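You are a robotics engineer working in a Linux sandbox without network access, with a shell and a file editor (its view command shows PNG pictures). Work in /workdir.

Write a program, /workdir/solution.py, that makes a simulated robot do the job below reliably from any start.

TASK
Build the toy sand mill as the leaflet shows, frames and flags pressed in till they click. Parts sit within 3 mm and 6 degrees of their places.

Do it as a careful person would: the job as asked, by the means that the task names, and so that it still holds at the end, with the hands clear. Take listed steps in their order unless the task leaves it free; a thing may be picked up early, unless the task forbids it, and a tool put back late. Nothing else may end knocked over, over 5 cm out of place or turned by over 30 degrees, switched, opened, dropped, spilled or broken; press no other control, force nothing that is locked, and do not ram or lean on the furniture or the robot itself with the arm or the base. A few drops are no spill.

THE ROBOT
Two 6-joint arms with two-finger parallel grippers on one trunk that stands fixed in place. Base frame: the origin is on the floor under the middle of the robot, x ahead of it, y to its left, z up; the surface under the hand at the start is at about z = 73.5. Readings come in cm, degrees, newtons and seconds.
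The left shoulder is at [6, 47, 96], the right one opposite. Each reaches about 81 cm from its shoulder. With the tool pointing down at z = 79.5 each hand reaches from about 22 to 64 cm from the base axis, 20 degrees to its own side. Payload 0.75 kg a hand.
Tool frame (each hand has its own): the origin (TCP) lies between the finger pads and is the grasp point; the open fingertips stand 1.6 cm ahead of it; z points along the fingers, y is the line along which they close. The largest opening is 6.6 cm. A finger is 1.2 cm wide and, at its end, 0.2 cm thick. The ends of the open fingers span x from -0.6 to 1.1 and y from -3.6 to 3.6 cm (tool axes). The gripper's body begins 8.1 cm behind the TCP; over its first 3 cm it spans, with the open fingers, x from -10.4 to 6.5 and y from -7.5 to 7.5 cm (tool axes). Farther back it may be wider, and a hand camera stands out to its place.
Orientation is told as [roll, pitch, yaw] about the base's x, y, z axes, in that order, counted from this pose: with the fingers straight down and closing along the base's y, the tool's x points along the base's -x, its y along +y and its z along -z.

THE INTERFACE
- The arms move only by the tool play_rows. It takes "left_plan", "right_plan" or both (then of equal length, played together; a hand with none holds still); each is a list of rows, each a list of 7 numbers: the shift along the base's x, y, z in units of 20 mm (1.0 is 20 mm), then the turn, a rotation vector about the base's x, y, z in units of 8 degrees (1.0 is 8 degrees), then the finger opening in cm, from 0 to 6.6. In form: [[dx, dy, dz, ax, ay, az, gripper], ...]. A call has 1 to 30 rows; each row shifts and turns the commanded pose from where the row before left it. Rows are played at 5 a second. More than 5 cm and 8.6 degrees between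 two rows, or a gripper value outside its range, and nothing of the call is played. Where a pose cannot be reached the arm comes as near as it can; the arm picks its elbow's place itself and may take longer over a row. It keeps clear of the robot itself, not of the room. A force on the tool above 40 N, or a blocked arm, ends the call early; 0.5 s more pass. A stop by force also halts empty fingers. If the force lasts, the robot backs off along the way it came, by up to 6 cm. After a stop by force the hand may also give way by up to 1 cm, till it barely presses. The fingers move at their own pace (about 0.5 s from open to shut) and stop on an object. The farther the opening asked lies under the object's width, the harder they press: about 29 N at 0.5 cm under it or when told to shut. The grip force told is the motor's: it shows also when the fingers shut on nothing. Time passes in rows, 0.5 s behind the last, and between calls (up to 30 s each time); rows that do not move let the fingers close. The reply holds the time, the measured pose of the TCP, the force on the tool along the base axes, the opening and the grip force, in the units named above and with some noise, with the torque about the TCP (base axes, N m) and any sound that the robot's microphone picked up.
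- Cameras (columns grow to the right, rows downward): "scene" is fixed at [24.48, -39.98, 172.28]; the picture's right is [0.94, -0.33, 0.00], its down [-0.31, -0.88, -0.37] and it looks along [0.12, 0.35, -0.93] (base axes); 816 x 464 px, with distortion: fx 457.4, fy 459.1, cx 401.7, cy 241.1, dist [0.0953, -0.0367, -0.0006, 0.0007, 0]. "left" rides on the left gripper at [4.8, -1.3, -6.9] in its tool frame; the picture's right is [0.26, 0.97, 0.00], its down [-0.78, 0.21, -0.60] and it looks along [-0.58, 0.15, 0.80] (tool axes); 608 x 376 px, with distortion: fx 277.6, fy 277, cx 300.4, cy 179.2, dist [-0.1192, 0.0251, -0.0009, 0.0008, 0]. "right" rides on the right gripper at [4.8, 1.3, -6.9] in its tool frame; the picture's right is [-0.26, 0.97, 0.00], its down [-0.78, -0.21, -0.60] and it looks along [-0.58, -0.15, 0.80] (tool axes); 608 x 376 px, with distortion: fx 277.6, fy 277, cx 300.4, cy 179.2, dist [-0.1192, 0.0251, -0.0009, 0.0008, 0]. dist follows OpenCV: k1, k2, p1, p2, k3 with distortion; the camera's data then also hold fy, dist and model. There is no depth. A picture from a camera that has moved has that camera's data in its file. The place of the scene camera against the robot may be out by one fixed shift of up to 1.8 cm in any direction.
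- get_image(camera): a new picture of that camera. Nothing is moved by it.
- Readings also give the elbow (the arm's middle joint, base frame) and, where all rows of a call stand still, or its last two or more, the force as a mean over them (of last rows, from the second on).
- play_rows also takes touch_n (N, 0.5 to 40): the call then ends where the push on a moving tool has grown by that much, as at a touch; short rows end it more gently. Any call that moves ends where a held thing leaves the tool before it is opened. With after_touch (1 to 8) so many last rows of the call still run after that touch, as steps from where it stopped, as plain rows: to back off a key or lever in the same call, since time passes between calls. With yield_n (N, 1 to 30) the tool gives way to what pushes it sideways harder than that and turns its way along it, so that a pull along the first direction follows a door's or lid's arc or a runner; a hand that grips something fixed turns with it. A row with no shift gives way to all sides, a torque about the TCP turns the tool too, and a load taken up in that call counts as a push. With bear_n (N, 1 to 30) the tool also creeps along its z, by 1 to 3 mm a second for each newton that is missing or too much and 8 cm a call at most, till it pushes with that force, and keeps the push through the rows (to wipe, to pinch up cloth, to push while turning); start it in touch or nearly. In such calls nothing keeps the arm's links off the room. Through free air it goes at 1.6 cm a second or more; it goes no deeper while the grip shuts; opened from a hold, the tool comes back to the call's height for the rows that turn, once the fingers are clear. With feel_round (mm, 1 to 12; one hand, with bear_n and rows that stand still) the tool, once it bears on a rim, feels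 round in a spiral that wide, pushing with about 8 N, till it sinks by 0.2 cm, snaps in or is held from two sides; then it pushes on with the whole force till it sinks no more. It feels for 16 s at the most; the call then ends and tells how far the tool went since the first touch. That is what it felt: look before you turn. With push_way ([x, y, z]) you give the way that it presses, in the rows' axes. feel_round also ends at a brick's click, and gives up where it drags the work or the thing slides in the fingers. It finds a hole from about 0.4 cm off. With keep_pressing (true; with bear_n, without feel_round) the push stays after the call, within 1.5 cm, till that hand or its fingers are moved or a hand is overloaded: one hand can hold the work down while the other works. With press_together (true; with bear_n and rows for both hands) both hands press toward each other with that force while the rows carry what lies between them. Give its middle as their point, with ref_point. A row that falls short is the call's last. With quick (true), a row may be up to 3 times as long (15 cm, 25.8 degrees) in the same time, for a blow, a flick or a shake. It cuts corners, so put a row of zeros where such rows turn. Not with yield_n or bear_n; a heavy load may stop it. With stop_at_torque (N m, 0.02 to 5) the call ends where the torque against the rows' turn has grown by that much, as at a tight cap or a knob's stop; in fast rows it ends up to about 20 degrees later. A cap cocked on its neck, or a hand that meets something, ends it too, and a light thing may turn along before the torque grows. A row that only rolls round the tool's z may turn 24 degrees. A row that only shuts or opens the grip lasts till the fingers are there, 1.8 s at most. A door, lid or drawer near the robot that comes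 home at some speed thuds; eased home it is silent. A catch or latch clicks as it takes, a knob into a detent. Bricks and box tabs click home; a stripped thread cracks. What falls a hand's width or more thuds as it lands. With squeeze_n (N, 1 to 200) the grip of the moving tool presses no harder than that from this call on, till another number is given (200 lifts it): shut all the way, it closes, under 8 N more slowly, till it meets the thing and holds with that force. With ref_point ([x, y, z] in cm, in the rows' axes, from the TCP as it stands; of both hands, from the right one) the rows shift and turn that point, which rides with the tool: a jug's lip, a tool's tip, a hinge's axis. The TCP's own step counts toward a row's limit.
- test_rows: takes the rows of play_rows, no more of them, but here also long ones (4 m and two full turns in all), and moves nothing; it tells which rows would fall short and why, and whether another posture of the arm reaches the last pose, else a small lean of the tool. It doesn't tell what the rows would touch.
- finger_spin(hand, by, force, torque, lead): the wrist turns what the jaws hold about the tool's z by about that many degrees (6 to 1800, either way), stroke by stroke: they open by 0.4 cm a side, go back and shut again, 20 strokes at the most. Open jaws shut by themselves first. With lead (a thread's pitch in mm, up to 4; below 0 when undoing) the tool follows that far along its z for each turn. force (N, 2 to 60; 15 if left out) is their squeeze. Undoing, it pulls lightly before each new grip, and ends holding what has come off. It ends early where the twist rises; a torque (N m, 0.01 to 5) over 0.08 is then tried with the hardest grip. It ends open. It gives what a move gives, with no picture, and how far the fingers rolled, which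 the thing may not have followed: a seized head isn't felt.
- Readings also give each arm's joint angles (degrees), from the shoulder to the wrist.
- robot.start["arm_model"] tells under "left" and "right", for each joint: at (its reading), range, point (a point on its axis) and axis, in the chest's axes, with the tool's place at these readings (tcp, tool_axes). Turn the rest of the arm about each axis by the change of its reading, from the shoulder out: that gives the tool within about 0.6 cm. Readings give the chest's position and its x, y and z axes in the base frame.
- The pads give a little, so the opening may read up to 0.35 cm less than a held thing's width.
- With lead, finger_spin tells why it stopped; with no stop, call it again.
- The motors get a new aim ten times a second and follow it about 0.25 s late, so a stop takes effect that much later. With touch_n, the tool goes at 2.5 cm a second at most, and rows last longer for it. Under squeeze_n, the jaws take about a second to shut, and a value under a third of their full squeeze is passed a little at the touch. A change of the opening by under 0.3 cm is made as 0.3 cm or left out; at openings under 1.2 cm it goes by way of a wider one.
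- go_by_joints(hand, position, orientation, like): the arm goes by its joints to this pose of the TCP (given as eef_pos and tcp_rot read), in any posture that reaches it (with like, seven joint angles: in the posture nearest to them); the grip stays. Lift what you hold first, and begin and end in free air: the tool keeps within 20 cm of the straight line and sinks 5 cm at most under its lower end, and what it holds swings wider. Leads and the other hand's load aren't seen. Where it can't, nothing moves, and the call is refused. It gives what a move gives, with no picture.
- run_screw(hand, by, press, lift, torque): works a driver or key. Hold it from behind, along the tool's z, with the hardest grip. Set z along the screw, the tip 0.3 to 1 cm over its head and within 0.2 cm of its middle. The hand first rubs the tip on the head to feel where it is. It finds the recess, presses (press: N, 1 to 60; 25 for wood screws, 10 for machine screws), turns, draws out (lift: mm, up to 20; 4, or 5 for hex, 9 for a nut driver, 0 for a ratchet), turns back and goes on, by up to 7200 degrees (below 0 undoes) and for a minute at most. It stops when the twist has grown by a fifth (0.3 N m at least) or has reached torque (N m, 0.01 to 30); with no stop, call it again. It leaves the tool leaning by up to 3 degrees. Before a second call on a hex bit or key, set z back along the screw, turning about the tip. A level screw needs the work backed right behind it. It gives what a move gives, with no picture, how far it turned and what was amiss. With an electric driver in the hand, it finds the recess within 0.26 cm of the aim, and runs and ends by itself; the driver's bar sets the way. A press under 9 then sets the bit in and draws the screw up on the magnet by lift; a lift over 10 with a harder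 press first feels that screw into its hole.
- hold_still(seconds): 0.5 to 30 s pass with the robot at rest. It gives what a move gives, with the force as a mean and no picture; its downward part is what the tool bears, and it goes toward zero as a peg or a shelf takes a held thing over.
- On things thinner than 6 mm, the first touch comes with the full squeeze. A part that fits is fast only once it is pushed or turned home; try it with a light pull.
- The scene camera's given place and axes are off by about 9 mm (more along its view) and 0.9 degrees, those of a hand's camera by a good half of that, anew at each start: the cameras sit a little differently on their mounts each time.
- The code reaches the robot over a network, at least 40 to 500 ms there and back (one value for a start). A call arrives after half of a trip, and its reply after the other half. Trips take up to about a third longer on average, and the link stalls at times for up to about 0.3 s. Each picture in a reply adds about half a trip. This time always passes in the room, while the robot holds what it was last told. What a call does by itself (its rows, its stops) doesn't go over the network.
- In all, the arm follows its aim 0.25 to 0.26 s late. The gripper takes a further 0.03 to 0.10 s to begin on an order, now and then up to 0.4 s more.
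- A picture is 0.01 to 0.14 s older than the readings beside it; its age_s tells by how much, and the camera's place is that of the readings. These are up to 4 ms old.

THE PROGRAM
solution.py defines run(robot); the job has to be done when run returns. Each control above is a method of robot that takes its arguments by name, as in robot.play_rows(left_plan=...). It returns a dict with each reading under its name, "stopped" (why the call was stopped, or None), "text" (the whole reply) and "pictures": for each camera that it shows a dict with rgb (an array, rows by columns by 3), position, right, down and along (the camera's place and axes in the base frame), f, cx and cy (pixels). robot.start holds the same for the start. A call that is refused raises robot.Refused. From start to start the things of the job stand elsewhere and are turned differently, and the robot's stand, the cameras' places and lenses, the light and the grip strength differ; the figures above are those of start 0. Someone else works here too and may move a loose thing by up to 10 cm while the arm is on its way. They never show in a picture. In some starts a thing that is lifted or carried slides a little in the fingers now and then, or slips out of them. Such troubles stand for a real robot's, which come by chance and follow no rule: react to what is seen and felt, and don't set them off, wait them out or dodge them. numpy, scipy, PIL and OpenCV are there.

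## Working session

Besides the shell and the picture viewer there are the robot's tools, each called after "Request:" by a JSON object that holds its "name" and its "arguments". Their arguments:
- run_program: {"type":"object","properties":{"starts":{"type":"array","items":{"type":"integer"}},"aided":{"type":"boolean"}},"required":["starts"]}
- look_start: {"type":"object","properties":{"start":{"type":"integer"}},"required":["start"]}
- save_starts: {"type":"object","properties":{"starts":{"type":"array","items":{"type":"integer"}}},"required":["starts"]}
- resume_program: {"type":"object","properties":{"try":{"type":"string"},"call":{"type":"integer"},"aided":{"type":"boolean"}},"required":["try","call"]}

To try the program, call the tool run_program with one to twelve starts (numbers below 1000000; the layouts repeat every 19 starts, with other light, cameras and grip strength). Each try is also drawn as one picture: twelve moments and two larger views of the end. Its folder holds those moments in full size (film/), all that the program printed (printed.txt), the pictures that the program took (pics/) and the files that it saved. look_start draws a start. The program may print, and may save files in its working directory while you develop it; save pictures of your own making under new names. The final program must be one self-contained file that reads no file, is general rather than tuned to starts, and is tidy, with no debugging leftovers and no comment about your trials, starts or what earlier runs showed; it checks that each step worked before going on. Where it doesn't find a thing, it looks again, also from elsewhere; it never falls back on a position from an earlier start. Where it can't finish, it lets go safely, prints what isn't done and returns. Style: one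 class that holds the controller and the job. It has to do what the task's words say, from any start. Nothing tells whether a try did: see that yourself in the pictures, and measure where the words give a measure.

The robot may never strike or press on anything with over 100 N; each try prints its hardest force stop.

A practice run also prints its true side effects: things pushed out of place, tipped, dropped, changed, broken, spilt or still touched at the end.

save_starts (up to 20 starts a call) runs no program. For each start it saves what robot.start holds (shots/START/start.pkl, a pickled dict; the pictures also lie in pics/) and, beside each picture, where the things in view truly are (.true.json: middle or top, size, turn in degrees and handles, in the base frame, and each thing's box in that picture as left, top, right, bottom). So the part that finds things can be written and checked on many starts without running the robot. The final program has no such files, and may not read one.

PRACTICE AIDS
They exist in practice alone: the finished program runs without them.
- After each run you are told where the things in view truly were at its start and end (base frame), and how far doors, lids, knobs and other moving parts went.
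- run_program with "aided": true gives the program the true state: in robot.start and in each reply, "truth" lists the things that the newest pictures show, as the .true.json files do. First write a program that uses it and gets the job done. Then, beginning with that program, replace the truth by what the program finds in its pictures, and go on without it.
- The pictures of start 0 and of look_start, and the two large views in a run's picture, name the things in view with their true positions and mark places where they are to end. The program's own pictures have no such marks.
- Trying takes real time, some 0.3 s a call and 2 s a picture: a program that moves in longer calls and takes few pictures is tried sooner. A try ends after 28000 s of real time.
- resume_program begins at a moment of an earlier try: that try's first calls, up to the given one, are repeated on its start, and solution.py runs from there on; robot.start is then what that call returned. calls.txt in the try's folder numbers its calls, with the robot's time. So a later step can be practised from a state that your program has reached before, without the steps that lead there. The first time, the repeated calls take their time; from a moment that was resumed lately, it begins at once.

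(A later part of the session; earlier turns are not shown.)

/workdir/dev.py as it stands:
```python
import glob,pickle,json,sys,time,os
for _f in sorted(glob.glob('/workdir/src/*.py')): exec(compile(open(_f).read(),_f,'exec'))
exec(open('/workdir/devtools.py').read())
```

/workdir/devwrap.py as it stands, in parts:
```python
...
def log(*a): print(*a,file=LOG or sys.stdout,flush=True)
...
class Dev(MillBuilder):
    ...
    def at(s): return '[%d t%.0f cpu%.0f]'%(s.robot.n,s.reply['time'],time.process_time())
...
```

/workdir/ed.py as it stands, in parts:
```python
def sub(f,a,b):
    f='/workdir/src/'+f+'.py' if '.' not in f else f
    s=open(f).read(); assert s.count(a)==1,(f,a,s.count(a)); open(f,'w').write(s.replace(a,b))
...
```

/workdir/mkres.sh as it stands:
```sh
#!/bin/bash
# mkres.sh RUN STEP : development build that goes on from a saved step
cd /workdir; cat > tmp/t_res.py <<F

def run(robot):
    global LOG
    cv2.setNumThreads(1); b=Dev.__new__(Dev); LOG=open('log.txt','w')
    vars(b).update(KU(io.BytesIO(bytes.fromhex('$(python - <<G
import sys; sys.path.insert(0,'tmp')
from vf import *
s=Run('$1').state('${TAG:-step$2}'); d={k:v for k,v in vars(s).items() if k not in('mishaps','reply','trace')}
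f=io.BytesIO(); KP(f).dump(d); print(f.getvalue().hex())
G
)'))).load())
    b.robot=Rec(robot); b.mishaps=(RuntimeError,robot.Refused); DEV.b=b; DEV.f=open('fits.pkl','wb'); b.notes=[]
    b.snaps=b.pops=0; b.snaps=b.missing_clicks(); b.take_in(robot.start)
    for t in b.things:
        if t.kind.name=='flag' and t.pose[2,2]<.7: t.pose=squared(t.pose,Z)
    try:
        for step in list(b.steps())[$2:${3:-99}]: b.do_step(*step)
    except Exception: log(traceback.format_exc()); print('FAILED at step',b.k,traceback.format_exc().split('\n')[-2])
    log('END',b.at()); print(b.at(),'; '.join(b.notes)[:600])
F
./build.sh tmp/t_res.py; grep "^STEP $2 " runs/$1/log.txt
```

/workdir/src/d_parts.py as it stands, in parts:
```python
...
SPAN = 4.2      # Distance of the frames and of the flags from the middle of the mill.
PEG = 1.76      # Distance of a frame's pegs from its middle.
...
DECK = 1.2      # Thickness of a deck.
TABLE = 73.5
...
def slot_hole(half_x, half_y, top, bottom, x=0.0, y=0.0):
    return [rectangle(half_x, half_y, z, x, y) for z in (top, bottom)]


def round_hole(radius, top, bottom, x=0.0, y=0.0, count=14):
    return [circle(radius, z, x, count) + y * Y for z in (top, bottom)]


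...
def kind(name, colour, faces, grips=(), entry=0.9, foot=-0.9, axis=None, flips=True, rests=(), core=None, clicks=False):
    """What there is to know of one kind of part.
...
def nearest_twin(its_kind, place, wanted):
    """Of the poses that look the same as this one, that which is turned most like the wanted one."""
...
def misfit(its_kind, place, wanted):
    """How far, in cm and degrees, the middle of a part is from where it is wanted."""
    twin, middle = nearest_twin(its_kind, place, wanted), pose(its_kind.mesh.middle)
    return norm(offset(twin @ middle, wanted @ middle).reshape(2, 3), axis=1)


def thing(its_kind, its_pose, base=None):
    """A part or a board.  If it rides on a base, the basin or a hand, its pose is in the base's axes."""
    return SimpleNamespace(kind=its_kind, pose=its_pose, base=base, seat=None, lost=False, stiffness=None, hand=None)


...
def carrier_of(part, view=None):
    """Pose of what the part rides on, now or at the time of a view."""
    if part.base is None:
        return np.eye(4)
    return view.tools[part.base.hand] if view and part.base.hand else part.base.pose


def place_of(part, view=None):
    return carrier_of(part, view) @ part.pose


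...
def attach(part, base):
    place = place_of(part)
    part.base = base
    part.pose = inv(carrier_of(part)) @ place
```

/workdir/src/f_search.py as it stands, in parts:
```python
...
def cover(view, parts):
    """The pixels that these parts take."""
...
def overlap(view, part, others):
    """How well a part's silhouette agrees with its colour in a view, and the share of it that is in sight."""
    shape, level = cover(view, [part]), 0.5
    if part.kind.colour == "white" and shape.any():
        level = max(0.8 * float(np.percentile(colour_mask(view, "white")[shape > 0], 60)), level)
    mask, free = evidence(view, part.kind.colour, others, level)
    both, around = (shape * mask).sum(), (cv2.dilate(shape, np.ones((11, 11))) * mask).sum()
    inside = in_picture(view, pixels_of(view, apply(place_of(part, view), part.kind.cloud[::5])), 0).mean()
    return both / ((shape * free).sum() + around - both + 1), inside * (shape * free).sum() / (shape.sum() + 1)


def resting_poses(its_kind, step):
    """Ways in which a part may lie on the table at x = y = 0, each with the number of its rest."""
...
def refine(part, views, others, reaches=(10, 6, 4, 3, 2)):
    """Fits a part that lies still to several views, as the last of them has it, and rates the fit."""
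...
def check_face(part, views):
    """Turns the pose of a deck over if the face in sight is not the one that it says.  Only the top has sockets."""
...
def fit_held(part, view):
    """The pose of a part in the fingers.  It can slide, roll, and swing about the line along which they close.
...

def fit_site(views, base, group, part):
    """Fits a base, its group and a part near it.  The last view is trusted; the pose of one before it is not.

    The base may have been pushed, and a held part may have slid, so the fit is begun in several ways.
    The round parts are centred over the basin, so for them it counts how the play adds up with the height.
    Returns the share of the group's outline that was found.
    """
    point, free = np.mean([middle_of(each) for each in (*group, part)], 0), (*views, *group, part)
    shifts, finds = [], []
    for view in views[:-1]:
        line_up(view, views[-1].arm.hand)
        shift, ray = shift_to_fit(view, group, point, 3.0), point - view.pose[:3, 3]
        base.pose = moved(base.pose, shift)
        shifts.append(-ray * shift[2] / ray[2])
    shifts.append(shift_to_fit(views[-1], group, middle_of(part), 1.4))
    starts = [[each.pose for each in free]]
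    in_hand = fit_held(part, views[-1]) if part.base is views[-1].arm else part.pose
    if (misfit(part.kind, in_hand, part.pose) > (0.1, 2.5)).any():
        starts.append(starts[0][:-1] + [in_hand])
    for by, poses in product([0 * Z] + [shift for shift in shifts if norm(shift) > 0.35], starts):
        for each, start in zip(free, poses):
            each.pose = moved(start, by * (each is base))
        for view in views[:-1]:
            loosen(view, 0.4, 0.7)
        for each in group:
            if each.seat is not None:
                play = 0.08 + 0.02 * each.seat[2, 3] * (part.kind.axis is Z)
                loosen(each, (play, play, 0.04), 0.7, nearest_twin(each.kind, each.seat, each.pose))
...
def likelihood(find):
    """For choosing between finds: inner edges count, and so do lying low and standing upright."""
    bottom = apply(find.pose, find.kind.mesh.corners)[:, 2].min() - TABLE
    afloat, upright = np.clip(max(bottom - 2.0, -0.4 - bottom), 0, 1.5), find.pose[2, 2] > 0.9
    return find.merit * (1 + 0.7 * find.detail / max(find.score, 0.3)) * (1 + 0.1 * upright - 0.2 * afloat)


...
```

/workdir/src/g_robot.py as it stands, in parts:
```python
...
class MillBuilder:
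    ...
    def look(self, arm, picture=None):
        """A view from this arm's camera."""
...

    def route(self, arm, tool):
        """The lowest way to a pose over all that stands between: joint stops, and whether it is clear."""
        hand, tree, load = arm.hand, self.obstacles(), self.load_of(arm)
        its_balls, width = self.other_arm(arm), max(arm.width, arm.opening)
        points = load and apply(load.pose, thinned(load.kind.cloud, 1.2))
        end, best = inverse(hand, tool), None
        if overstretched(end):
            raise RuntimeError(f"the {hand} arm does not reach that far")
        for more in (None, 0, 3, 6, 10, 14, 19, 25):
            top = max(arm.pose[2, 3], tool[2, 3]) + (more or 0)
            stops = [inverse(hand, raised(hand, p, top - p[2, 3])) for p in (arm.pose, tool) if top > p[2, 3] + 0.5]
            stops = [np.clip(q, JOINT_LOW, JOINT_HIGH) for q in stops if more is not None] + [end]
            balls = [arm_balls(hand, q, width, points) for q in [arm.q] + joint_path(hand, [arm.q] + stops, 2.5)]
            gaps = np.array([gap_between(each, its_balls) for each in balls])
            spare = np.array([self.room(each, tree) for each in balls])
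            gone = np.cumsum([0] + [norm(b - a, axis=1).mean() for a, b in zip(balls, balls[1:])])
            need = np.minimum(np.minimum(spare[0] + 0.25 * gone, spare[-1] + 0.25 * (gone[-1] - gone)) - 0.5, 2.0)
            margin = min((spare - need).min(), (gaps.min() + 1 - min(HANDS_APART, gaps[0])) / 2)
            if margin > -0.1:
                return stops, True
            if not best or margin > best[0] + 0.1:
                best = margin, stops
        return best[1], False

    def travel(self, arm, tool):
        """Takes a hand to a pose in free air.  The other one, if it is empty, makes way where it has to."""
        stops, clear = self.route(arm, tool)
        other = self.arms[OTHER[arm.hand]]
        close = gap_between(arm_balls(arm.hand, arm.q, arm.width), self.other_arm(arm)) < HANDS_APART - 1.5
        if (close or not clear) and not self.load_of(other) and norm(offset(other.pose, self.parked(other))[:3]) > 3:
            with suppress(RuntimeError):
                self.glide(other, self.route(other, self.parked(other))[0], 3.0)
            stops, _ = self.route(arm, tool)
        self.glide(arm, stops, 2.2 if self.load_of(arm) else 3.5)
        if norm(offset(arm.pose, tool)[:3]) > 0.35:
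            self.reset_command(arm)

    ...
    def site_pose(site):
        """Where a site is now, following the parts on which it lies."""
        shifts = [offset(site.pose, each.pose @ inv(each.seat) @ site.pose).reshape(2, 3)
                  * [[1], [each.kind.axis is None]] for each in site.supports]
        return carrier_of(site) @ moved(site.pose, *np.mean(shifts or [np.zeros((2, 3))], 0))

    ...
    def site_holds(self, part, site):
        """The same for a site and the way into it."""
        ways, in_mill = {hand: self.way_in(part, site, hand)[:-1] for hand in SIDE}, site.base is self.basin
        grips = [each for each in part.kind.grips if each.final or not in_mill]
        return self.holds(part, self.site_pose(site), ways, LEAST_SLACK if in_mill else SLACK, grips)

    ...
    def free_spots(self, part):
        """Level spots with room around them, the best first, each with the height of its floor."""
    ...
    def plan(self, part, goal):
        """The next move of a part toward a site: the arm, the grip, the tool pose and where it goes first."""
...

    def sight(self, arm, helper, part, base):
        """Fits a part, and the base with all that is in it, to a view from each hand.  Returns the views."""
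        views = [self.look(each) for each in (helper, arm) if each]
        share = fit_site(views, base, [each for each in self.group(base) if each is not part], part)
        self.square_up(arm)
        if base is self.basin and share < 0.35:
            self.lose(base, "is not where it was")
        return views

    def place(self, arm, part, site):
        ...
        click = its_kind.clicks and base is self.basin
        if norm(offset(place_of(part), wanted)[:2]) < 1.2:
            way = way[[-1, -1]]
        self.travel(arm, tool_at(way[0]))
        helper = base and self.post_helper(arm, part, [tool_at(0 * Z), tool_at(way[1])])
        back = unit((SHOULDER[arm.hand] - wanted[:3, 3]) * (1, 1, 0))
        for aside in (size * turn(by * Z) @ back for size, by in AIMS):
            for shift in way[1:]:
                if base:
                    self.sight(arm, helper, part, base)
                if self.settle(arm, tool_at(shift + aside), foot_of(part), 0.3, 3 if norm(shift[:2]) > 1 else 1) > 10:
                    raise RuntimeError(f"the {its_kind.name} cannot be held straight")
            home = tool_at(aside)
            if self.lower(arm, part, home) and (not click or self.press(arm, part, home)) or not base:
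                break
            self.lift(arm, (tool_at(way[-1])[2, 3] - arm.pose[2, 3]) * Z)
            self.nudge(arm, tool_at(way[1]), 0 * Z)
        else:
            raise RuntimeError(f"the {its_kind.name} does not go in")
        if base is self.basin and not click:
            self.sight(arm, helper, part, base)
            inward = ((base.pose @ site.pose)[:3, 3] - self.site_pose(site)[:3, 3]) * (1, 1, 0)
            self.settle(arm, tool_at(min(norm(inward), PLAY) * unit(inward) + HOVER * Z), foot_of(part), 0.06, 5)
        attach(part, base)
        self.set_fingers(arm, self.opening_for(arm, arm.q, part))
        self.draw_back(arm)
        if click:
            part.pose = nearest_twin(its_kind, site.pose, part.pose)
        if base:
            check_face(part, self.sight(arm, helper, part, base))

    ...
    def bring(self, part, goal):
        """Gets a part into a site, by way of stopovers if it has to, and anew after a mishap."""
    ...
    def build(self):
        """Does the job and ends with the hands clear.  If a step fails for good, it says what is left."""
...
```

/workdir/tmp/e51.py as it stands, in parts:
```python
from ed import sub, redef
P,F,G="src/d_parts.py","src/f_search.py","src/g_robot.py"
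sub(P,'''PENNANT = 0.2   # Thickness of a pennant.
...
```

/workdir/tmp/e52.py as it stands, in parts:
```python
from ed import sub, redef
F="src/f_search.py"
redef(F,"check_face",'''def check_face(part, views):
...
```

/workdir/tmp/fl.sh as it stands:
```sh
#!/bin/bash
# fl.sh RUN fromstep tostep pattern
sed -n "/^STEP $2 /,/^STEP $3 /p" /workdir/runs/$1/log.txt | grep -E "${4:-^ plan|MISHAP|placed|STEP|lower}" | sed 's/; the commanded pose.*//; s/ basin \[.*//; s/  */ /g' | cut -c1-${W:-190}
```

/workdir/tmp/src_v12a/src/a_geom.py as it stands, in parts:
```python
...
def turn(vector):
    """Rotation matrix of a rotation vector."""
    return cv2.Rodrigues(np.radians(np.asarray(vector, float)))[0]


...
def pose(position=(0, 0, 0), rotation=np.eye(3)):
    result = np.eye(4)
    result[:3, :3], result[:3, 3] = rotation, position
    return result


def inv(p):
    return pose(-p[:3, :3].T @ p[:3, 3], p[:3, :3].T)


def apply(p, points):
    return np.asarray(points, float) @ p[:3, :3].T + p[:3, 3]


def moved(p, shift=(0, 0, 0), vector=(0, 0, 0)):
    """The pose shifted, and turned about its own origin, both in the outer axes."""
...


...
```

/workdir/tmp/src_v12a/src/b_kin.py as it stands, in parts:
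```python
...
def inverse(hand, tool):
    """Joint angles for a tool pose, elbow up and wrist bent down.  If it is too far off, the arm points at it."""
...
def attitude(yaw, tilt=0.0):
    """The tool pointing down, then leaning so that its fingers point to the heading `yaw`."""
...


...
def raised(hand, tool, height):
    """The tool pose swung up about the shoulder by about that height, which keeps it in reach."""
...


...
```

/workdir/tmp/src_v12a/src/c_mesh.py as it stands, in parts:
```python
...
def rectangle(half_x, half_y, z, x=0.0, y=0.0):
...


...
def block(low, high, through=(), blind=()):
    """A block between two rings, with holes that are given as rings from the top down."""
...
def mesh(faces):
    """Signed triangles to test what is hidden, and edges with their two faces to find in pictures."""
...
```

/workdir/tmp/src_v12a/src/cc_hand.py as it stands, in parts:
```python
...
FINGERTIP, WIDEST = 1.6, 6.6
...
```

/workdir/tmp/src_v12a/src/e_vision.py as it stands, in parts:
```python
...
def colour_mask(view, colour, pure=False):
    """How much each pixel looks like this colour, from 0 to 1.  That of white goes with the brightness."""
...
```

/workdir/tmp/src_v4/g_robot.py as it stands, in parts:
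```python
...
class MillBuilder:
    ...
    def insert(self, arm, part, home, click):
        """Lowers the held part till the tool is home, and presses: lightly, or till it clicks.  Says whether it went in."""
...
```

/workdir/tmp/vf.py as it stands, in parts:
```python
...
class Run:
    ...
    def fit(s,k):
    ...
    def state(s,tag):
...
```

View /workdir/tmp/m1.png

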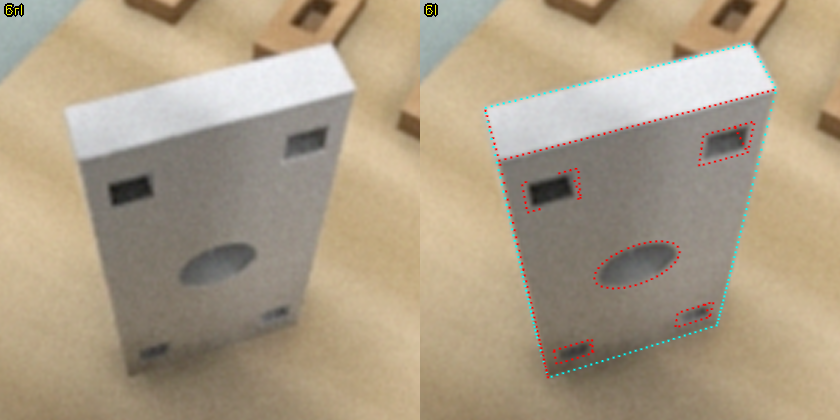

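```bash
cd /workdir && cat > tmp/e53.py <<'EOF'
from ed import sub
F="src/f_search.py"
sub(F,'''    """How well a part's silhouette agrees with its colour in a view, and the share of it that is in sight."""
    shape, level = cover(view, [part]), 0.5
    if part.kind.colour == "white" and shape.any():
        level = max(0.8 * float(np.percentile(colour_mask(view, "white")[shape > 0], 60)), level)
''','''    """How well a part's silhouette agrees with its colour in a view, and the share of it that is in sight.

    A white part that does not lie flat is in shade, and may look grey.
    """
    shape, level = cover(view, [part]), 0.5
    if part.kind.colour == "white" and shape.any():
        share, least = (60, 0.5) if abs(place_of(part, view)[2, 2]) > 0.5 else (25, 0.15)
        level = max(0.8 * float(np.percentile(colour_mask(view, "white")[shape > 0], share)), least)
''')
EOF
PYTHONPATH=. python tmp/e53.py && cat > tmp/hs.py <<'EOF'
import sys; sys.path.insert(0,'tmp')
from vf import *
cv2.setNumThreads(1)
r=Run('033_start219'); V,P,A=r.fit(6); a=thing(P[0].kind,P[0].pose); refine(a,V,A[2]); print('standing',a.merit,a.score,a.detail,likelihood(a))
cases=[]
for name in ['032_start%d'%n for n in (199,210,211,212,213,214,215,216)]:
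    r=Run(name); seen=set()
    for l in open(f'runs/{name}/log.txt'):
        if l.startswith('  fit#') and ' deck  s' in l and '| base' not in l:
            V,P,A=r.fit(int(l.split()[0][4:]))
            if len(V)==2: cases.append((V,P[0],A[2]))
for h in (0.42,0.45,0.47,0.5,0.53):
    o={}
    for V,p,B in cases:
        so=[slot_hole(0.53,1.04,DECK,0.2,x) for x in (-SPAN,SPAN)] if p.kind.colour=='green' else [round_hole(0.44,DECK,0.2,x) for x in (-SPAN,SPAN)]
        k=copy(p.kind); k.mesh=mesh(block(rectangle(5.6,2.6,0),rectangle(5.6,2.6,DECK),[slot_hole(h,h,DECK,0,x,y) for x in (-SPAN,SPAN) for y in (-PEG,PEG)]+[round_hole(1.05,DECK,0,count=20)],so))
        a=thing(k,p.pose); refine(a,V,B); o.setdefault(k.colour,[]).append((a.score,a.detail))
    print(h,{c:np.mean(v,0).round(3) for c,v in o.items()})
EOF
python tmp/hs.py
```

```text
standing 0.5174355758747584 0.647887323943662 0.13521126760563376 0.5930261643503753
0.42 {'green': array([0.89, 0.42]), 'white': array([0.83, 0.39])}
0.45 {'green': array([0.89, 0.47]), 'white': array([0.84, 0.45])}
0.47 {'green': array([0.89, 0.53]), 'white': array([0.83, 0.49])}
0.5 {'green': array([0.87, 0.58]), 'white': array([0.83, 0.53])}
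0.53 {'green': array([0.86, 0.61]), 'white': array([0.82, 0.54])}
```

```bash
cd /workdir && grep -n "may look grey" src/f_search.py && TAG=plan378 ./mkres.sh 032_start219 8 10
```

```text
47:    A white part that does not lie flat is in shade, and may look grey.
2200 solution.py
STEP 8 white deck [354 t579 cpu79]
```

Request:
{"name": "resume_program", "arguments": {"try": "032_start219", "call": 378, "aided": true}}

```text
start 219: the program ran to its end; ended at 875 s after 146 calls; force stops 0; side effects: none; picture: runs/034_start219/film.png
truly, at the start (base frame, cm): blue mill basin middle [41.3, 5.4, 74.3], turned 19.0 degrees; pink catch cup middle [39.4, 28.1, 75.3], turned -16.0 degrees; large yellow wheel middle [30.0, -17.7, 78.1], turned -90.0 degrees; green mill deck middle [31.2, 43.1, 74.6], turned 19.0 degrees; small purple wheel middle [39.5, -17.7, 77.4], turned -90.0 degrees; white mill deck middle [47.6, 45.6, 74.1], turned 171.0 degrees; red mill funnel middle [37.6, -32.5, 76.9], turned -94.0 degrees; yellow mill sieve middle [47.8, -39.0, 74.8], turned -99.0 degrees; tall red frame middle [47.2, 36.9, 79.6], turned -91.0 degrees; tall red frame middle [47.0, 25.4, 79.6], turned -91.0 degrees; short orange frame middle [47.1, 31.1, 78.5], turned -91.0 degrees; short orange frame middle [46.8, 19.6, 78.5], turned -91.0 degrees; green flag middle [54.4, -28.8, 74.4], turned 117.0 degrees; green flag middle [34.7, -26.9, 74.8], turned 37.0 degrees; frame board middle [38.0, 28.5, 74.5], turned -91.0 degrees; wheel board middle [39.5, -22.5, 76.0], turned -90.0 degrees
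truly, at the end (base frame, cm): blue mill basin middle [34.8, 1.3, 74.3], turned -45.0 degrees; pink catch cup middle [34.8, 1.5, 74.8], turned -48.0 degrees; large yellow wheel middle [34.8, 1.5, 79.3], turned -45.0 degrees; green mill deck middle [34.8, 1.4, 83.7], turned -45.0 degrees; small purple wheel middle [34.9, 1.4, 87.2], turned -45.0 degrees; white mill deck middle [34.8, 1.4, 90.7], turned 135.0 degrees; red mill funnel middle [37.6, -32.4, 76.9], turned -94.0 degrees; yellow mill sieve middle [47.8, -39.0, 74.8], turned -99.0 degrees; tall red frame middle [37.8, -1.6, 79.1], turned -45.0 degrees; tall red frame middle [31.8, 4.3, 79.1], turned -45.0 degrees; short orange frame middle [37.8, -1.6, 87.2], turned -45.0 degrees; short orange frame middle [31.9, 4.4, 87.2], turned -45.0 degrees; green flag middle [38.5, -2.3, 94.7], turned -46.0 degrees; green flag middle [34.7, -26.9, 74.8], turned 37.0 degrees; frame board middle [38.1, 28.5, 74.5], turned -91.0 degrees; wheel board middle [39.5, -22.4, 76.0], turned -90.0 degrees
[146 t874 cpu28] 8:miss
```

```bash
cd /workdir && W=200 tmp/fl.sh 032_start210 10 11 '^ plan|MISHAP|placed|picked|search|flag  s' | head -40; echo; W=200 tmp/fl.sh 032_start210 3 4; echo; W=200 tmp/fl.sh 032_start210 8 9 '^ plan|MISHAP|placed|picked|lower'; echo; W=200 tmp/fl.sh 034_start219 8 9 '^ plan|MISHAP|placed|picked|lower|not clear'
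```

```text
 plan [521 t768 cpu102] flag [ 66.19 -31.63 74.12] right [ 65. -33.2 75.6] yaw94 tilt37 roll-15 w 0.6 via [10. 4.2 2.1] [ 0. 0. 135.]
 fit#227 flag s0.38 n41 [-0.23 0.15 0.18 6.24 1.47 6.34] | views [0.38]
 fit#228 flag s0.43 n47 [ 0.02 0.15 0.14 4.45 -1.91 -0.13] | views [0.43]
 plan [523 t775 cpu105] flag [ 63.49 -32.35 76.09] right [ 64.4 -32.9 76.7] yaw102 tilt-22 roll-14 w 0.6 via [10. 4.2 2.1] [ 0. 0. 180.]
 fit#229 flag s0.50 n57 [ 0.14 -0.01 -0.29 6.17 -5.42 -1.15] | views [0.5]
 fit#230 flag s0.43 n50 [ 0.14 -0.03 -0.21 2.49 3.48 2.41] | views [0.43]
 fit#231 flag s0.59 n152 [ 0.07 0.2 0. -16.05 -6.49 -9.07] | views [0.45 0.69]
MISHAP [534 t793 cpu106] the flag was not caught by the fingers
 search flag ('m0.57 d0.04', array([ 64.44, -31.73, 73.93]), 94)
 fit#232 flag s0.62 n64 [ 0.01 -0.09 -0.11 4.73 4.25 2.67] | views [0.62]
 fit#233 flag s0.58 n57 [ 0. -0.09 -0.08 4.14 4.79 2.43] | views [0.58]
 plan [542 t808 cpu111] flag [ 63.71 -32.2 75.2 ] right [ 64. -31.1 76.5] yaw-77 tilt16 roll15 w 0.6 via [10. -4.2 2.1] [ 0. 0. 135.]
 fit#234 flag s0.67 n66 [ 0.09 -0.03 -0.25 -0.89 -1.48 -2.49] | views [0.67]
 fit#235 flag s0.67 n64 [ 0.11 -0.06 -0.3 -2.83 0.95 -2.56] | views [0.67]
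 fit#236 flag s0.67 n155 [ 0.34 -0.49 -0.69 -6.91 0.23 -4.32] | views [0.7 0.65]
 picked [555 t829 cpu112] w 0.44 [-0.32 -0.04 -0.65 7.71 -9.07 -2.71]
 placed [555 t829 cpu112] flag [ 6.77 102.56] [-3.66 -0.04 2.8 ] [-64. 95.8 -43. ] TRUE [38.37 1.52 3.7 ] y-128 t93 [ 5.17 0.06 21.2 ] y-1 t0
MISHAP [555 t829 cpu112] the flag sits in the fingers so that it cannot be put in
 placed [564 t842 cpu112] flag [0.43 0.67] [ 65.8 -35.25 74.39] [ 9.1 -121.3 -125.5] TRUE [38.37 1.52 3.7 ] y-128 t93 [ 5.17 0.06 21.2 ] y-1 t0
 plan [564 t842 cpu115] flag [ 64.4 -32.1 74.49] right [ 65.2 -32.8 75.4] yaw97 tilt-28 roll-16 w 0.6 via [10. 4.2 2.1] [ 0. 0. 180.]
 fit#242 flag s0.61 n65 [ 0.06 0.14 -0.04 -5.57 11.88 -0.88] | views [0.61]
 fit#243 flag s0.58 n62 [ 0.04 0.13 0. -5.97 12.36 -1.1 ] | views [0.58]
 fit#244 flag s0.78 n198 [ 0.02 0.02 -0.06 -1.89 18.71 -1.34] | views [0.59 0.91]
 picked [577 t865 cpu116] w 0.48 [ 0.18 -0.01 0.02 -0.37 5.39 -0.56]
 fit#252 flag s0.92 n120 [ 0.16 0.21 -0.01 1.97 -0.56 0.48] | base s0.93 [-0.06 0.01 0.04 -0.17 0.21 0.05] | views [0.93]
 placed [592 t887 cpu117] flag [0.09 1.92] [10.02 4.4 2.12] [ 1.1 2.8 -179.8] TRUE [33.03 -0.68 5.4 ] y-86 t0 [ 5.17 0.06 21.2 ] y-1 t0
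 plan [592 t887 cpu117] flag [ 59.23 -28.29 78.98] right [ 58.7 -28.4 83.3] yaw-2 tilt21 roll2 w 0.2 direct
 fit#253 flag s0.80 n59 [ 0.15 -0.06 -0.45 -2.3 1.45 7.42] | views [0.8]
 fit#254 flag s0.82 n58 [ 0.15 -0.06 -0.45 -2.26 1.51 7.27] | views [0.82]
 plan [594 t892 cpu118] flag [ 59.71 -29.22 78.48] right [ 59.4 -29.6 82.8] yaw45 tilt19 roll0 w 0.2 direct
 fit#255 flag s0.98 n84 [ 0.02 -0.03 0. 0.14 0.03 -0.17] | views [0.98]
 fit#256 flag s0.98 n84 [ 0.02 -0.03 -0. 0.14 -0. -0.11] | views [0.98]
 fit#257 flag s0.98 n182 [-0.1 0.12 0.36 0.22 -0.75 0.34] | views [0.99 0.97]
 picked [606 t907 cpu118] w 0.09 [ 0. -0.06 -0.09 0.77 2.82 2.01]
 fit#267 flag s0.99 n149 [-0.02 -0.05 0.04 0.07 0.25 -0.42] | base s0.86 [ 0.02 0. 0.04 -0.04 -0.13 -0.07] | views [0.87 0.94]
 placed [630 t946 cpu121] flag [0.03 0.79] [-4.22 -0.05 17.84] [ 0.1 0.2 -0.4] TRUE [-3.26 0.11 21.2 ] y-1 t0 [ 5.1 -0.02 21.2 ] y-1 t0

STEP 3 yellow wheel [157 t258 cpu64]
 plan [157 t258 cpu64] yellow wheel [ 40.92 -26.87 78.02] right [ 41.2 -26.9 80.7] yaw-3 tilt-0 roll1 w 2.6 direct
 lower [192 t310 cpu66] True [ 0.11 -0.29 -0.25]
 placed [203 t322 cpu68] yellow wheel [0.83 3.25] [-0.24 -0.1 6.6 ] [ -4.2 -1. -179.2] TRUE [-0.07 0.07 5.8 ] y0 t34
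MISHAP [203 t322 cpu68] redo
 plan [203 t322 cpu68] yellow wheel [37.64 -4.77 79.89] right [37.9 -4.7 82.5] yaw44 tilt-0 roll3 w 2.6 direct
 lower [238 t370 cpu70] True [-0.03 -0.14 -0.4 ]
 placed [249 t383 cpu72] yellow wheel [0.2 0.61] [0.19 0.04 5.79] [ 0.4 -5.5 179.3] TRUE [0.14 0.01 5.8 ] y-1 t46
STEP 4 green deck [249 t383 cpu72]

 plan [390 t580 cpu85] white deck [51.41 25.71 74.9 ] left [51.4 25.7 76.2] yaw-100 tilt15 roll1 w 5.2 direct
 picked [402 t599 cpu86] w 5.1 [-0.14 0. 0.03 0.14 -0.24 -0.06]
 lower [419 t628 cpu88] False [ 0.79 0.59 -0.22]
 lower [433 t642 cpu90] False [ 0.72 0.54 -0.11]
 lower [447 t657 cpu91] True [0.15 0.01 0.09]
 placed [458 t668 cpu93] white deck [0.11 0.33] [-0.03 -0.01 16.71] [ 0.3 -0.6 179.9] TRUE [-0.15 0.13 17.2 ] y0 t0

 plan [0 t627 cpu2] white deck [43.1 39.12 75.8 ] left [43. 39.1 77.1] yaw-67 tilt13 roll5 w 5.2 direct
 plan [2 t630 cpu7] white deck [43.14 39.14 75.63] left [43.3 38.3 76.7] yaw-66 tilt-32 roll9 w 5.2 via [34.58 27.58 80. ] [-34.8 84. 35.4]
 picked [15 t654 cpu9] w 5.15 [ 0.17 0.08 -0.1 5.15 0.03 4.75]
 lower [24 t671 cpu9] True [ 0.09 -0.01 -0.03]
 placed [26 t676 cpu9] white deck [0.13 0.09] [34.61 27.65 80.1 ] [ -99.9 -41.5 -101.6] TRUE [-21.57 32.6 4.4 ] y-23 t166
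 plan [26 t676 cpu10] white deck [35.04 28.07 80.11] left [35.9 29. 80.4] yaw45 tilt-54 roll-0 w 5.2 direct
 route not clear l [31.4 25.9 90.5] yaw15 tilt-0 roll0
 route not clear l [37.3 30.3 84.3] yaw48 tilt-54 roll-0
 picked [39 t697 cpu11] w 5.11 [ 0.26 -0.02 -0. -0.02 3.67 0.2 ]
 route not clear l [35. 2.7 95.3] yaw-46 tilt39 roll-0
 lower [57 t732 cpu15] False [0.31 0.52 0.19]
 lower [70 t748 cpu17] True [ 0.24 -0.12 0.22]
 placed [77 t756 cpu19] white deck [0.09 0.48] [-0.03 0.02 16.67] [ 0.2 -0.7 179.8] TRUE [-0.07 0.07 17.2 ] y179 t0
```

```bash
cd /workdir && W=230 tmp/fl.sh 032_start210 3 4 'fit#|placed' | grep -E "base|placed" | head -12 | cut -c1-200; cat > tmp/rt.py <<'EOF'
import sys; sys.path.insert(0,'tmp')
from vf import *
import inspect
src=open('src/g_robot.py').read(); i=src.index('    def route('); j=src.index('    def travel(')
body=src[i:j].replace("            if margin > -0.1:","            print('   more',more,'margin %.2f'%margin,'gap %.1f'%gaps.min(),'spare',spare.round(1)[:40])\n            if margin > -0.1:")
import textwrap; exec(textwrap.dedent(body))
np.set_printoptions(linewidth=220)
r=Run('034_start219'); b=r.state('plan26'); part=next(t for t in b.things if t.kind.name=='white deck'); arm=b.arms['left']
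goal=b.site(pose((0,0,16.6)),b.basin,[t for t in b.things if t.kind.name=='orange frame'])
arm.opening=WIDEST; v=pose((31.4,25.9,90.5),attitude(15,0)); print('to vantage'); route(b,arm,v)
a,hold,tool,site=b.plan(part,goal)
arm.q=inverse('left',v); arm.pose=v; print('to pregrasp'); route(b,arm,raised('left',tool@pose(-2.2*Z),2.6))
arm.q=inverse('left',tool); arm.pose=tool; attach(part,arm); arm.pose=moved(tool,2.4*Z); arm.q=inverse('left',arm.pose); arm.width=5.15; arm.opening=0
print('to mill'); route(b,arm,pose((35,2.7,95.3),attitude(-46,39)))
EOF
python tmp/rt.py; cat src/cc_hand.py | sed -n 1,90p
```

```text
 fit#63 yellow wheel held s0.76 n201 [-0.02 -0.02 0.01 0.21 -1.3 0.17] | base s0.95 [ 0.09 0.2 -0.12 -0.41 -0.31 0.02] | views [0.87 0.74]
 fit#64 yellow wheel held s0.67 n169 [-0.07 -0.11 0.13 1.82 -2.51 1.05] | base s0.95 [ 0.09 0.2 -0.12 -0.34 -0.4 -0.04] | views [0.87 0.69]
 fit#71 yellow wheel held s0.75 n194 [ 0.01 0.01 -0.01 -0.07 -1.18 -0.07] | base s0.93 [ 0.09 0.12 -0.18 0.01 0.04 0.03] | views [0.88 0.71]
 fit#72 yellow wheel held s0.66 n166 [-0.07 -0.13 0.15 2.31 -0.91 1.17] | base s0.93 [ 0.09 0.12 -0.17 0.07 -0.03 -0.01] | views [0.87 0.67]
 fit#79 yellow wheel held s0.44 n73 [ 0.08 0.19 -0.15 -3.23 0.75 -1.77] | base s0.95 [ 0.17 0.09 -0.05 0.03 0.04 -0.42] | views [0.76 0.62]
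 fit#80 yellow wheel held s0.41 n74 [ 0.02 0.03 -0.01 -0.51 0.79 -0.48] | base s0.95 [ 0.16 0.09 -0.06 0.01 0.03 -0.43] | views [0.71 0.63]
 fit#82 yellow wheel s0.39 n73 [-0.25 -0.28 -0.11 0.49 0.91 1.29] | base s0.95 [ 0.08 0.04 -0.22 0.14 0.07 -1.13] | views [0.72 0.72]
 placed [203 t322 cpu68] yellow wheel [0.83 3.25] [-0.24 -0.1 6.6 ] [ -4.2 -1. -179.2] TRUE [-0.07 0.07 5.8 ] y0 t34
 fit#97 yellow wheel held s0.48 n112 [-0.05 -0.01 0.1 -0.24 -2.8 0.24] | base s0.98 [ 0.08 0.27 -0.11 -0.11 -0.36 0.4 ] | views [0.84 0.7 ]
 fit#98 yellow wheel held s0.47 n110 [-0.05 -0.01 0.1 -0.19 -2.09 0.21] | base s0.98 [ 0.03 0.65 0.06 -0.11 -0.33 0.42] | views [0.84 0.69]
 fit#105 yellow wheel held s0.29 n53 [ 0.02 -0. -0.13 0.02 -2.21 0.84] | base s0.99 [ 0.19 0.11 -0.19 0.04 -0.04 -1.8 ] | views [0.84 0.55]
 fit#106 yellow wheel held s0.30 n55 [-0.03 -0.01 0.03 -0.14 -1.29 0.36] | base s0.99 [ 0.19 0.11 -0.19 0.04 -0.03 -1.8 ] | views [0.85 0.55]
to vantage
   more None margin -0.40 gap 43.1 spare [1.7 1.3 1.4 1.7 2.1 2.6 2.9 3.  3.2 3.6]
   more 0 margin -0.19 gap 42.5 spare [1.7 1.5 2.1 3.4 2.7 2.4 2.3 2.6 3.1 3.7 3.9 3.7 3.6]
   more 3 margin -0.28 gap 42.5 spare [1.7 1.5 2.3 4.  5.9 5.2 4.7 4.5 4.5 4.8 5.3 5.9 6.5 6.5 5.  3.6]
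   more 6 margin -0.33 gap 42.5 spare [ 1.7  1.5  2.5  4.4  6.5 18.5 18.  17.8  6.9  6.9  7.1 15.6 14.9 14.2 13.6 14.7  5.5  3.6]
   more 10 margin -0.30 gap 42.5 spare [ 1.7  1.5  2.4  4.1  6.1 18.7 17.9 17.  16.5 16.  15.2 14.5 13.8 13.1 12.5 12.  11.4 12.8 14.2  6.   3.6]
   more 14 margin -0.28 gap 42.5 spare [ 1.7  1.5  2.3  4.   6.  18.8 18.  17.2 16.2 14.8 14.  13.2 12.5 11.9 11.3 10.7 10.2  9.7  9.3 10.5 11.8 13.1 14.3  5.8  3.6]
   more 19 margin -0.30 gap 42.5 spare [ 1.7  1.5  2.4  4.1  6.2 18.7 17.9 17.  16.1 14.5 12.8 11.2 10.5  9.8  9.2  8.6  8.1  7.7  7.3  6.9  6.6  7.9  9.2 10.4 11.7 13.  14.3  5.9  3.6]
   more 25 margin -0.32 gap 42.5 spare [ 1.7  1.5  2.6  4.5  6.7 18.5 17.7 16.7 15.4 13.8 12.1 10.4  8.7  7.   6.4  5.8  5.3  4.9  4.5  4.2  3.9  3.7  3.6  4.9  6.1  7.4  8.8 10.1 11.4 12.8 14.2  6.   3.6]
to pregrasp
   more None margin -2.04 gap 49.7 spare [ 3.6  2.8  2.3  2.1  1.  -0.1 -0.4 -0.3  0.   0.8]
   more 0 margin -0.53 gap 49.7 spare [3.6 3.3 3.2 3.2 2.7 2.3 2.1 2.2 2.8 2.3 0.8 0.8 0.8]
   more 3 margin -0.64 gap 49.7 spare [3.6 5.  6.5 6.2 6.  5.5 5.2 5.  5.  5.2 5.8 5.3 3.  0.8 0.8 0.8]
   more 6 margin -0.45 gap 49.7 spare [ 3.6  5.5 14.7 13.6 14.4 15.  15.4 14.  12.7 11.5 10.3  9.2  8.2  5.8  3.4  1.   0.8  0.8]
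   more 10 margin -0.62 gap 49.7 spare [ 3.6  6.  14.2 12.8 11.4 12.4 13.3 13.9 14.4 14.7 14.7 14.  12.9 12.   9.8  7.6  5.3  3.1  0.8  0.8  0.8]
   more 14 margin -0.56 gap 49.7 spare [ 3.6  5.8 14.3 13.1 11.8 10.5  9.3 10.5 11.5 12.4 13.  13.5 13.8 13.9 13.8 13.5 13.6 11.5  9.4  7.3  5.1  2.9  0.8  0.8  0.8]
   more 19 margin -0.56 gap 49.7 spare [ 3.6  5.9 14.3 13.  11.7 10.4  9.2  7.9  6.6  8.1  9.3 10.4 11.4 12.1 12.7 13.  13.1 13.  13.2 13.4 13.6 11.8  9.7  7.5  5.3  3.   0.9  0.8  0.8]
   more 25 margin -0.51 gap 49.7 spare [ 3.6  6.  14.2 12.8 11.4 10.1  8.8  7.4  6.1  4.9  3.6  5.3  6.8  8.2  9.4 10.4 11.3 11.9 12.3 12.5 12.7 12.9 13.1 13.3 13.5 12.6 10.3  8.   5.7  3.4  1.   0.8  0.8]
to mill
   more None margin -1.87 gap 30.4 spare [2.  2.  1.4 1.1 1.  1.  1.4 1.9 2.7 3.4 3.6 4.8 4.4 2.8 1.4 0.5 0.1 1.7]
   more 0 margin -1.14 gap 30.4 spare [ 2.   2.1  2.1  2.1  4.6  7.   7.1  7.4  7.7  8.2  9.7  9.3  9.1  9.2  9.6 10.1 10.9  5.9  4.3  2.7  1.5  0.8  1.7]
   more 3 margin 0.06 gap 30.4 spare [ 2.   2.1  2.1  2.1  3.5  5.6  7.8  9.9 10.  10.2 10.6 11.1 11.7 12.2 12.  12.1 12.4 13.  13.7 15.3  5.5  4.   3.3  3.6  4.6  3.1  1.7]
# ------------------------------------------------------------------------------------- hands

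FINGERTIP, WIDEST = 1.6, 6.6


def finger_ring(back, side, width):
    """Cross-section of a finger, this far back from its tip."""
    low, high = max(-0.17 - 0.353 * back, -2.1), min(0.83 + 0.196 * back, 2.0)
    inner, half = width / 2 + min(0.095 * back, 0.5), min(0.15 + 0.35 * back, 2.8) / 2
    return rectangle((high - low) / 2, half, FINGERTIP - back, (low + high) / 2, side * (inner + half))


@lru_cache(maxsize=None)
def fingertips(width):
    return np.vstack([finger_ring(0, side, width) for side in (-1, 1)])


@lru_cache(maxsize=None)
def finger_mesh(width, backs):
    return mesh([face for side in (-1, 1) for face in loft([finger_ring(back, side, width) for back in backs])])


@lru_cache(maxsize=None)
def hand_balls(hand, width):
    """Balls that fill the hand, in the tool's axes: rows of x, y, z, radius and the room it needs."""
    balls = [(5.4, 1.45 * SIDE[hand], -7.7, 1.5), (-4, 0, -13, 1.6), (0, 0, -13, 3.3), (0, 0, -17, 3.3)]
    balls += [(x, y, -9.3, 1.3) for x in (-1.8, 0, 1.8) for y in np.linspace(-6.3, 6.3, 7)]
    balls += [(x, y, z, radius) for x, z, radius in ((-9.2, -11.4, 1.9), (-7, -13, 1.6)) for y in (-1, 1)]
    for side in (-1, 1):
        for back in (0.08, 0.35, 0.7, 1.1, 1.6, 2.2, 2.9, 3.7, 4.7, 5.9, 7.2, 8.5):
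            ring = finger_ring(back, side, width)
            low, high, middle = ring.min(0), ring.max(0), ring.mean(0)
            radius = (high[1] - low[1]) / 2
            balls += [(x, *middle[1:], radius) for x in np.linspace(low[0] + radius, high[0] - radius, 3)]
    balls = np.array(balls)
    return np.c_[balls, 0.2 + 0.05 * np.hypot(balls[:, 0], FINGERTIP - balls[:, 2])]


def arm_balls(hand, q, width, load=None):
    """The same in the base frame, with the forearm and with points of a held part."""
    tool, joints, _ = chain(hand, q)
    balls = hand_balls(hand, round(width, 1))
    if load is not None:
        balls = np.vstack([balls, np.c_[load, np.full((len(load), 2), 0.2)]])
    forearm = np.c_[np.linspace(joints[3], joints[2], 6), np.full(6, 3.5), np.full(6, 1.2)]
    return np.vstack([np.c_[apply(tool, balls[:, :3]), balls[:, 3:]], forearm])


def gap_between(a, b):
    return (cdist(a[:, :3], b[:, :3]) - a[:, 3:4] - b[:, 3]).min()
```

```bash
cd /workdir && W=230 tmp/fl.sh 032_start210 3 4 'fit#|picked' | sed -n '4,32p' | grep -vE "\| base" | cut -c1-100; S=380 C=4 python tmp/vf.py 032_start210 71 79 80 82; grep -h "placed.*wheel" runs/032_*/log.txt | sed 's/  */ /g' | cut -d']' -f2 | tr '\n' ' '; echo; grep -h "placed.*wheel" runs/028_*/log.txt | sed 's/  */ /g' | cut -d']' -f2 | tr '\n' ' '
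```

```text
 fit#56 yellow wheel held s0.80 n118 [-0.02 -0.02 0.08 -2.18 2.57 -1.09] | views [0.8]
 picked [169 t277 cpu65] w 2.68 [ 0.05 -0.06 -0. -1.3 0. -0.9 ]
 fit#57 fingers s0.55 n50 [0. 0. 0. 0. 0. 0.] | views [0.55]
 fit#58 yellow wheel held s0.67 n92 [ 0.07 0.16 -0.16 -2.88 0.75 -1.42] | views [0.67]
 fit#59 yellow wheel held s0.56 n69 [ 0.48 0.14 -0.04 -4.07 4.61 -1.74] | views [0.56]
 fit#60 yellow wheel held s0.65 n91 [-0.38 0.17 0.03 -2.68 6.44 -2.26] | views [0.65]
 fit#61 yellow wheel held s0.56 n73 [0.92 0.07 0.14 1.06 2.63 1.45] | views [0.56]
 fit#62 yellow wheel held s0.63 n87 [-0.76 0.17 0.34 -2.64 6.7 -2.79] | views [0.63]
 fit#65 fingers s0.57 n54 [0. 0. 0. 0. 0. 0.] | views [0.57]
 fit#66 yellow wheel held s0.61 n83 [ 0.09 0.18 -0.19 -3.3 -1.1 -1.61] | views [0.61]
 fit#67 yellow wheel held s0.57 n76 [ 0.47 0.09 0.01 1.18 -3.42 0.93] | views [0.57]
 fit#68 yellow wheel held s0.61 n83 [-0.38 0.19 0.01 -2.97 4.38 -2.24] | views [0.61]
 fit#69 yellow wheel held s0.55 n75 [0.95 0.1 0.13 0.95 5.58 1.15] | views [0.55]
 fit#70 yellow wheel held s0.52 n73 [-0.61 -0.02 0.04 4.18 -5.91 1.14] | views [0.52]
 fit#73 fingers s0.41 n38 [0. 0. 0. 0. 0. 0.] | views [0.41]
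 fit#74 yellow wheel held s0.25 n30 [-0.15 0.09 0.02 -5.59 -1.05 -0.93] | views [0.25]
 fit#75 yellow wheel held s0.33 n39 [ 0.25 0.07 0.15 -6.62 0.62 -1.14] | views [0.33]
 fit#76 yellow wheel held s0.27 n33 [-0.52 0.09 0.13 -4.91 -0.96 -0.21] | views [0.27]
 fit#77 yellow wheel held s0.40 n57 [ 1.21 0.13 -0.38 0.21 2.32 0.93] | views [0.4]
 fit#78 yellow wheel held s0.37 n51 [-0.53 0.15 0.03 0.78 -0.72 -0.5 ] | views [0.37]
 fit#81 fingers s0.75 n83 [0. 0. 0. 0. 0. 0.] | views [0.75]
 fit#83 yellow wheel s0.41 n62 [-0.01 0.13 -0.79 -3.69 1.66 0.3 ] | views [0.41]
71 yellow wheel 0.75 [37.55 -6.02 84.92] [  6.2  15.5 133.4]
79 yellow wheel 0.44 [37.34 -4.83 79.34] [ 11.4  17.4 135.2]
80 yellow wheel 0.41 [37.22 -4.96 79.68] [ -9.2 -20.4 132.9]
82 yellow wheel 0.39 [37.64 -4.77 79.89] [  3.6  -0.4 133.5]
 yellow wheel [0.09 0.3   purple wheel [0.15 1.61  yellow wheel [0.83 3.25  yellow wheel [0.2 0.61  purple wheel [0.09 0.51  yellow wheel [0.04 0.4   purple wheel [0.09 0.53  yellow wheel [0.06 0.93  purple wheel [0.06 2.69  yellow wheel [0.03 1.64  purple wheel [0.03 1.18  yellow wheel [0.1 0.34  purple wheel [0.1 0.59  yellow wheel [0.12 0.88  purple wheel [0.05 0.16  yellow wheel [0.15 1.7   purple wheel [0.04 0.16  yellow wheel [0.05 0.74  purple wheel [0.04 2.21  yellow wheel [0.14 1.32  purple wheel [0.13 0.23 
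 yellow wheel [0.18 1.45  purple wheel [0.02 3.41  yellow wheel [0.06 0.95  purple wheel [0.09 1.64  yellow wheel [0.04 0.5   yellow wheel [0.1 1.12  purple wheel [0.18 0.75  yellow wheel [0.14 0.19  purple wheel [0.14 1.82  yellow wheel [0.13 0.26  purple wheel [0.15 2.63  yellow wheel [0.13 0.28  purple wheel [0.13 1.18  yellow wheel [0.06 0.92  purple wheel [0.03 0.68  yellow wheel [0.13 0.6   purple wheel [0.13 1.4   yellow wheel [0.1 0.97  purple wheel [0.11 0.88  yellow wheel [0.04 0.72  purple wheel [0.19 2.36  yellow wheel [0.14 0.34  purple wheel [0.16 0.1  
```

View /workdir/tmp/m.png

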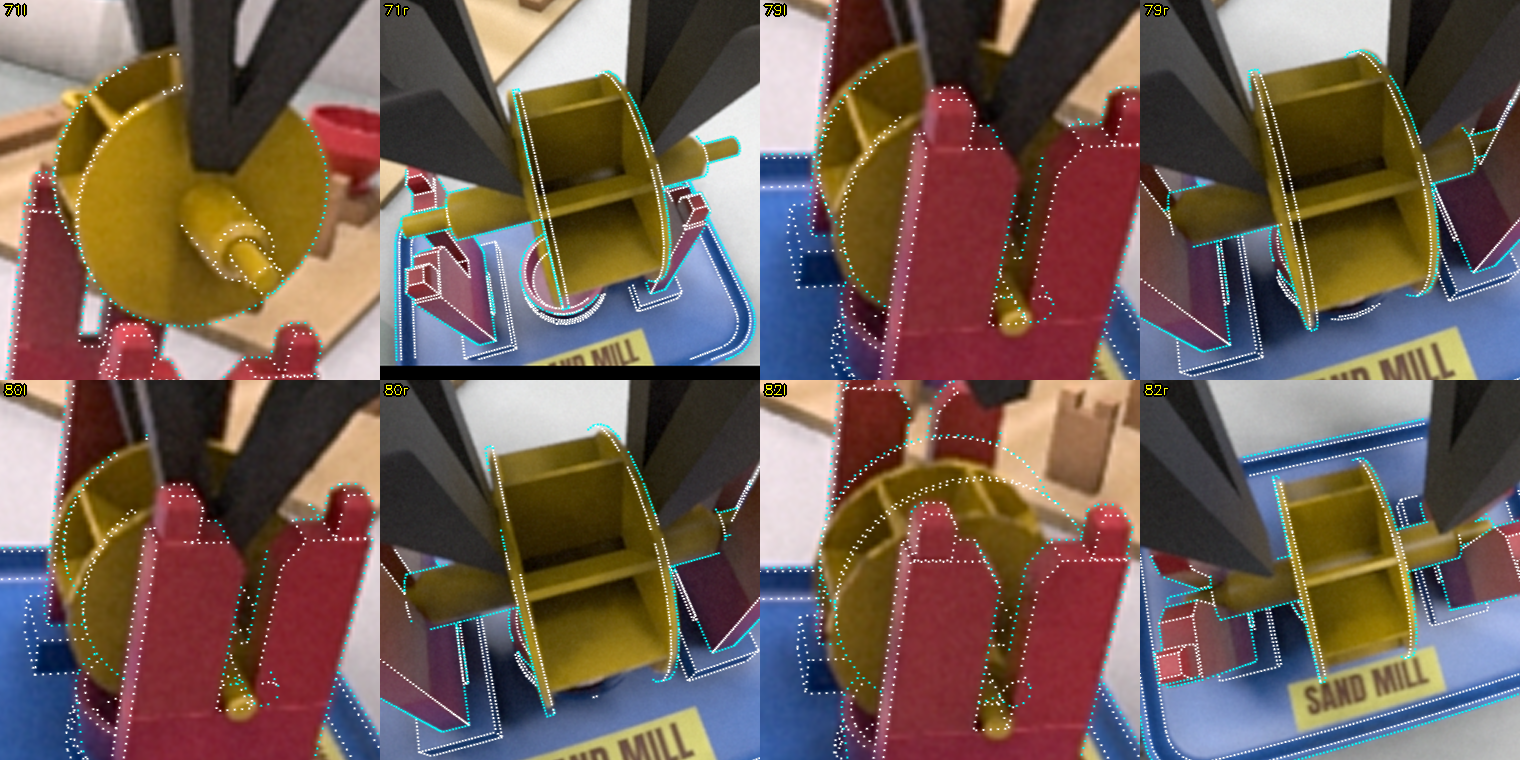

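```bash
cd /workdir && cat > tmp/e54.py <<'EOF'
from ed import sub
F,G="src/f_search.py","src/g_robot.py"
sub(F,"def fit_site(views, base, group, part):","def fit_site(views, base, group, part, other_pose):")
sub(F,'''    The base may have been pushed, and a held part may have slid, so the fit is begun in several ways.
''','''    The base may have been pushed, and the part may have slid to the other pose, so the fit is begun in several ways.
''')
sub(F,'''    in_hand = fit_held(part, views[-1]) if part.base is views[-1].arm else part.pose
    if (misfit(part.kind, in_hand, part.pose) > (0.1, 2.5)).any():
        starts.append(starts[0][:-1] + [in_hand])
''','''    if (misfit(part.kind, other_pose, part.pose) > (0.1, 2.5)).any():
        starts.append(starts[0][:-1] + [other_pose])
''')
sub(G,'''    def sight(self, arm, helper, part, base):
        """Fits a part, and the base with all that is in it, to a view from each hand.  Returns the views."""
        views = [self.look(each) for each in (helper, arm) if each]
        share = fit_site(views, base, [each for each in self.group(base) if each is not part], part)
''','''    def sight(self, arm, helper, part, site, lowered):
        """Fits a part, and the site's base with all that is in it, to a view from each hand.  Returns the views."""
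        views, base = [self.look(each) for each in (helper, arm) if each], site.base
        seated = nearest_twin(part.kind, inv(carrier_of(part)) @ self.site_pose(site), part.pose)
        group = [each for each in self.group(base) if each is not part]
        share = fit_site(views, base, group, part, seated if lowered else fit_held(part, views[-1]))
''')
sub(G,'''                if base:
                    self.sight(arm, helper, part, base)
''','''                if base:
                    self.sight(arm, helper, part, site, lowered=False)
''')
sub(G,'''        if base is self.basin and not click:
            self.sight(arm, helper, part, base)
''','''        if base is self.basin and not click:
            self.sight(arm, helper, part, site, lowered=True)
''')
sub(G,"check_face(part, self.sight(arm, helper, part, base))","check_face(part, self.sight(arm, helper, part, site, lowered=True))")
EOF
PYTHONPATH=. python tmp/e54.py && cat > t_flip.py <<'EOF'

import os
class Flip(Dev):
    "lays each deck on its top first, and forgets that it did"
    def do_step(s,k,*a):
        n=int(os.getcwd().split('start')[-1]); rng=np.random.default_rng(n)
        if k.name==('green deck','white deck')[n%2]:
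            part=next(t for t in s.things if t.kind is k); spots=list(s.free_spots(part)); P=[p for r,p in resting_poses(k,15) if r==1]
            sites=[s.site(moved(P[i],spot-np.r_[apply(P[i],k.mesh.middle)[:2],TABLE])) for spot in spots[1:]+spots[:1] for i in rng.permutation(len(P))]
            s.bring(part,next(x for x in sites if s.site_holds(part,x))); s.notes.append('FLIPPED'); log('FLIPPED',s.at())
            part.pose=part.pose@pose(DECK*Z,turn(180*X)); part.lost=True
        super().do_step(k,*a)
def run(robot):
    cv2.setNumThreads(1); b=Flip(robot)
    try: b.build()
    except Exception: log(traceback.format_exc()); print('FAILED at step',b.k,traceback.format_exc().split('\n')[-2])
    log('END',b.at()); print(b.at(),'; '.join(b.notes)[:600])
EOF
./build.sh t_flip.py
```

```text
2205 solution.py
```

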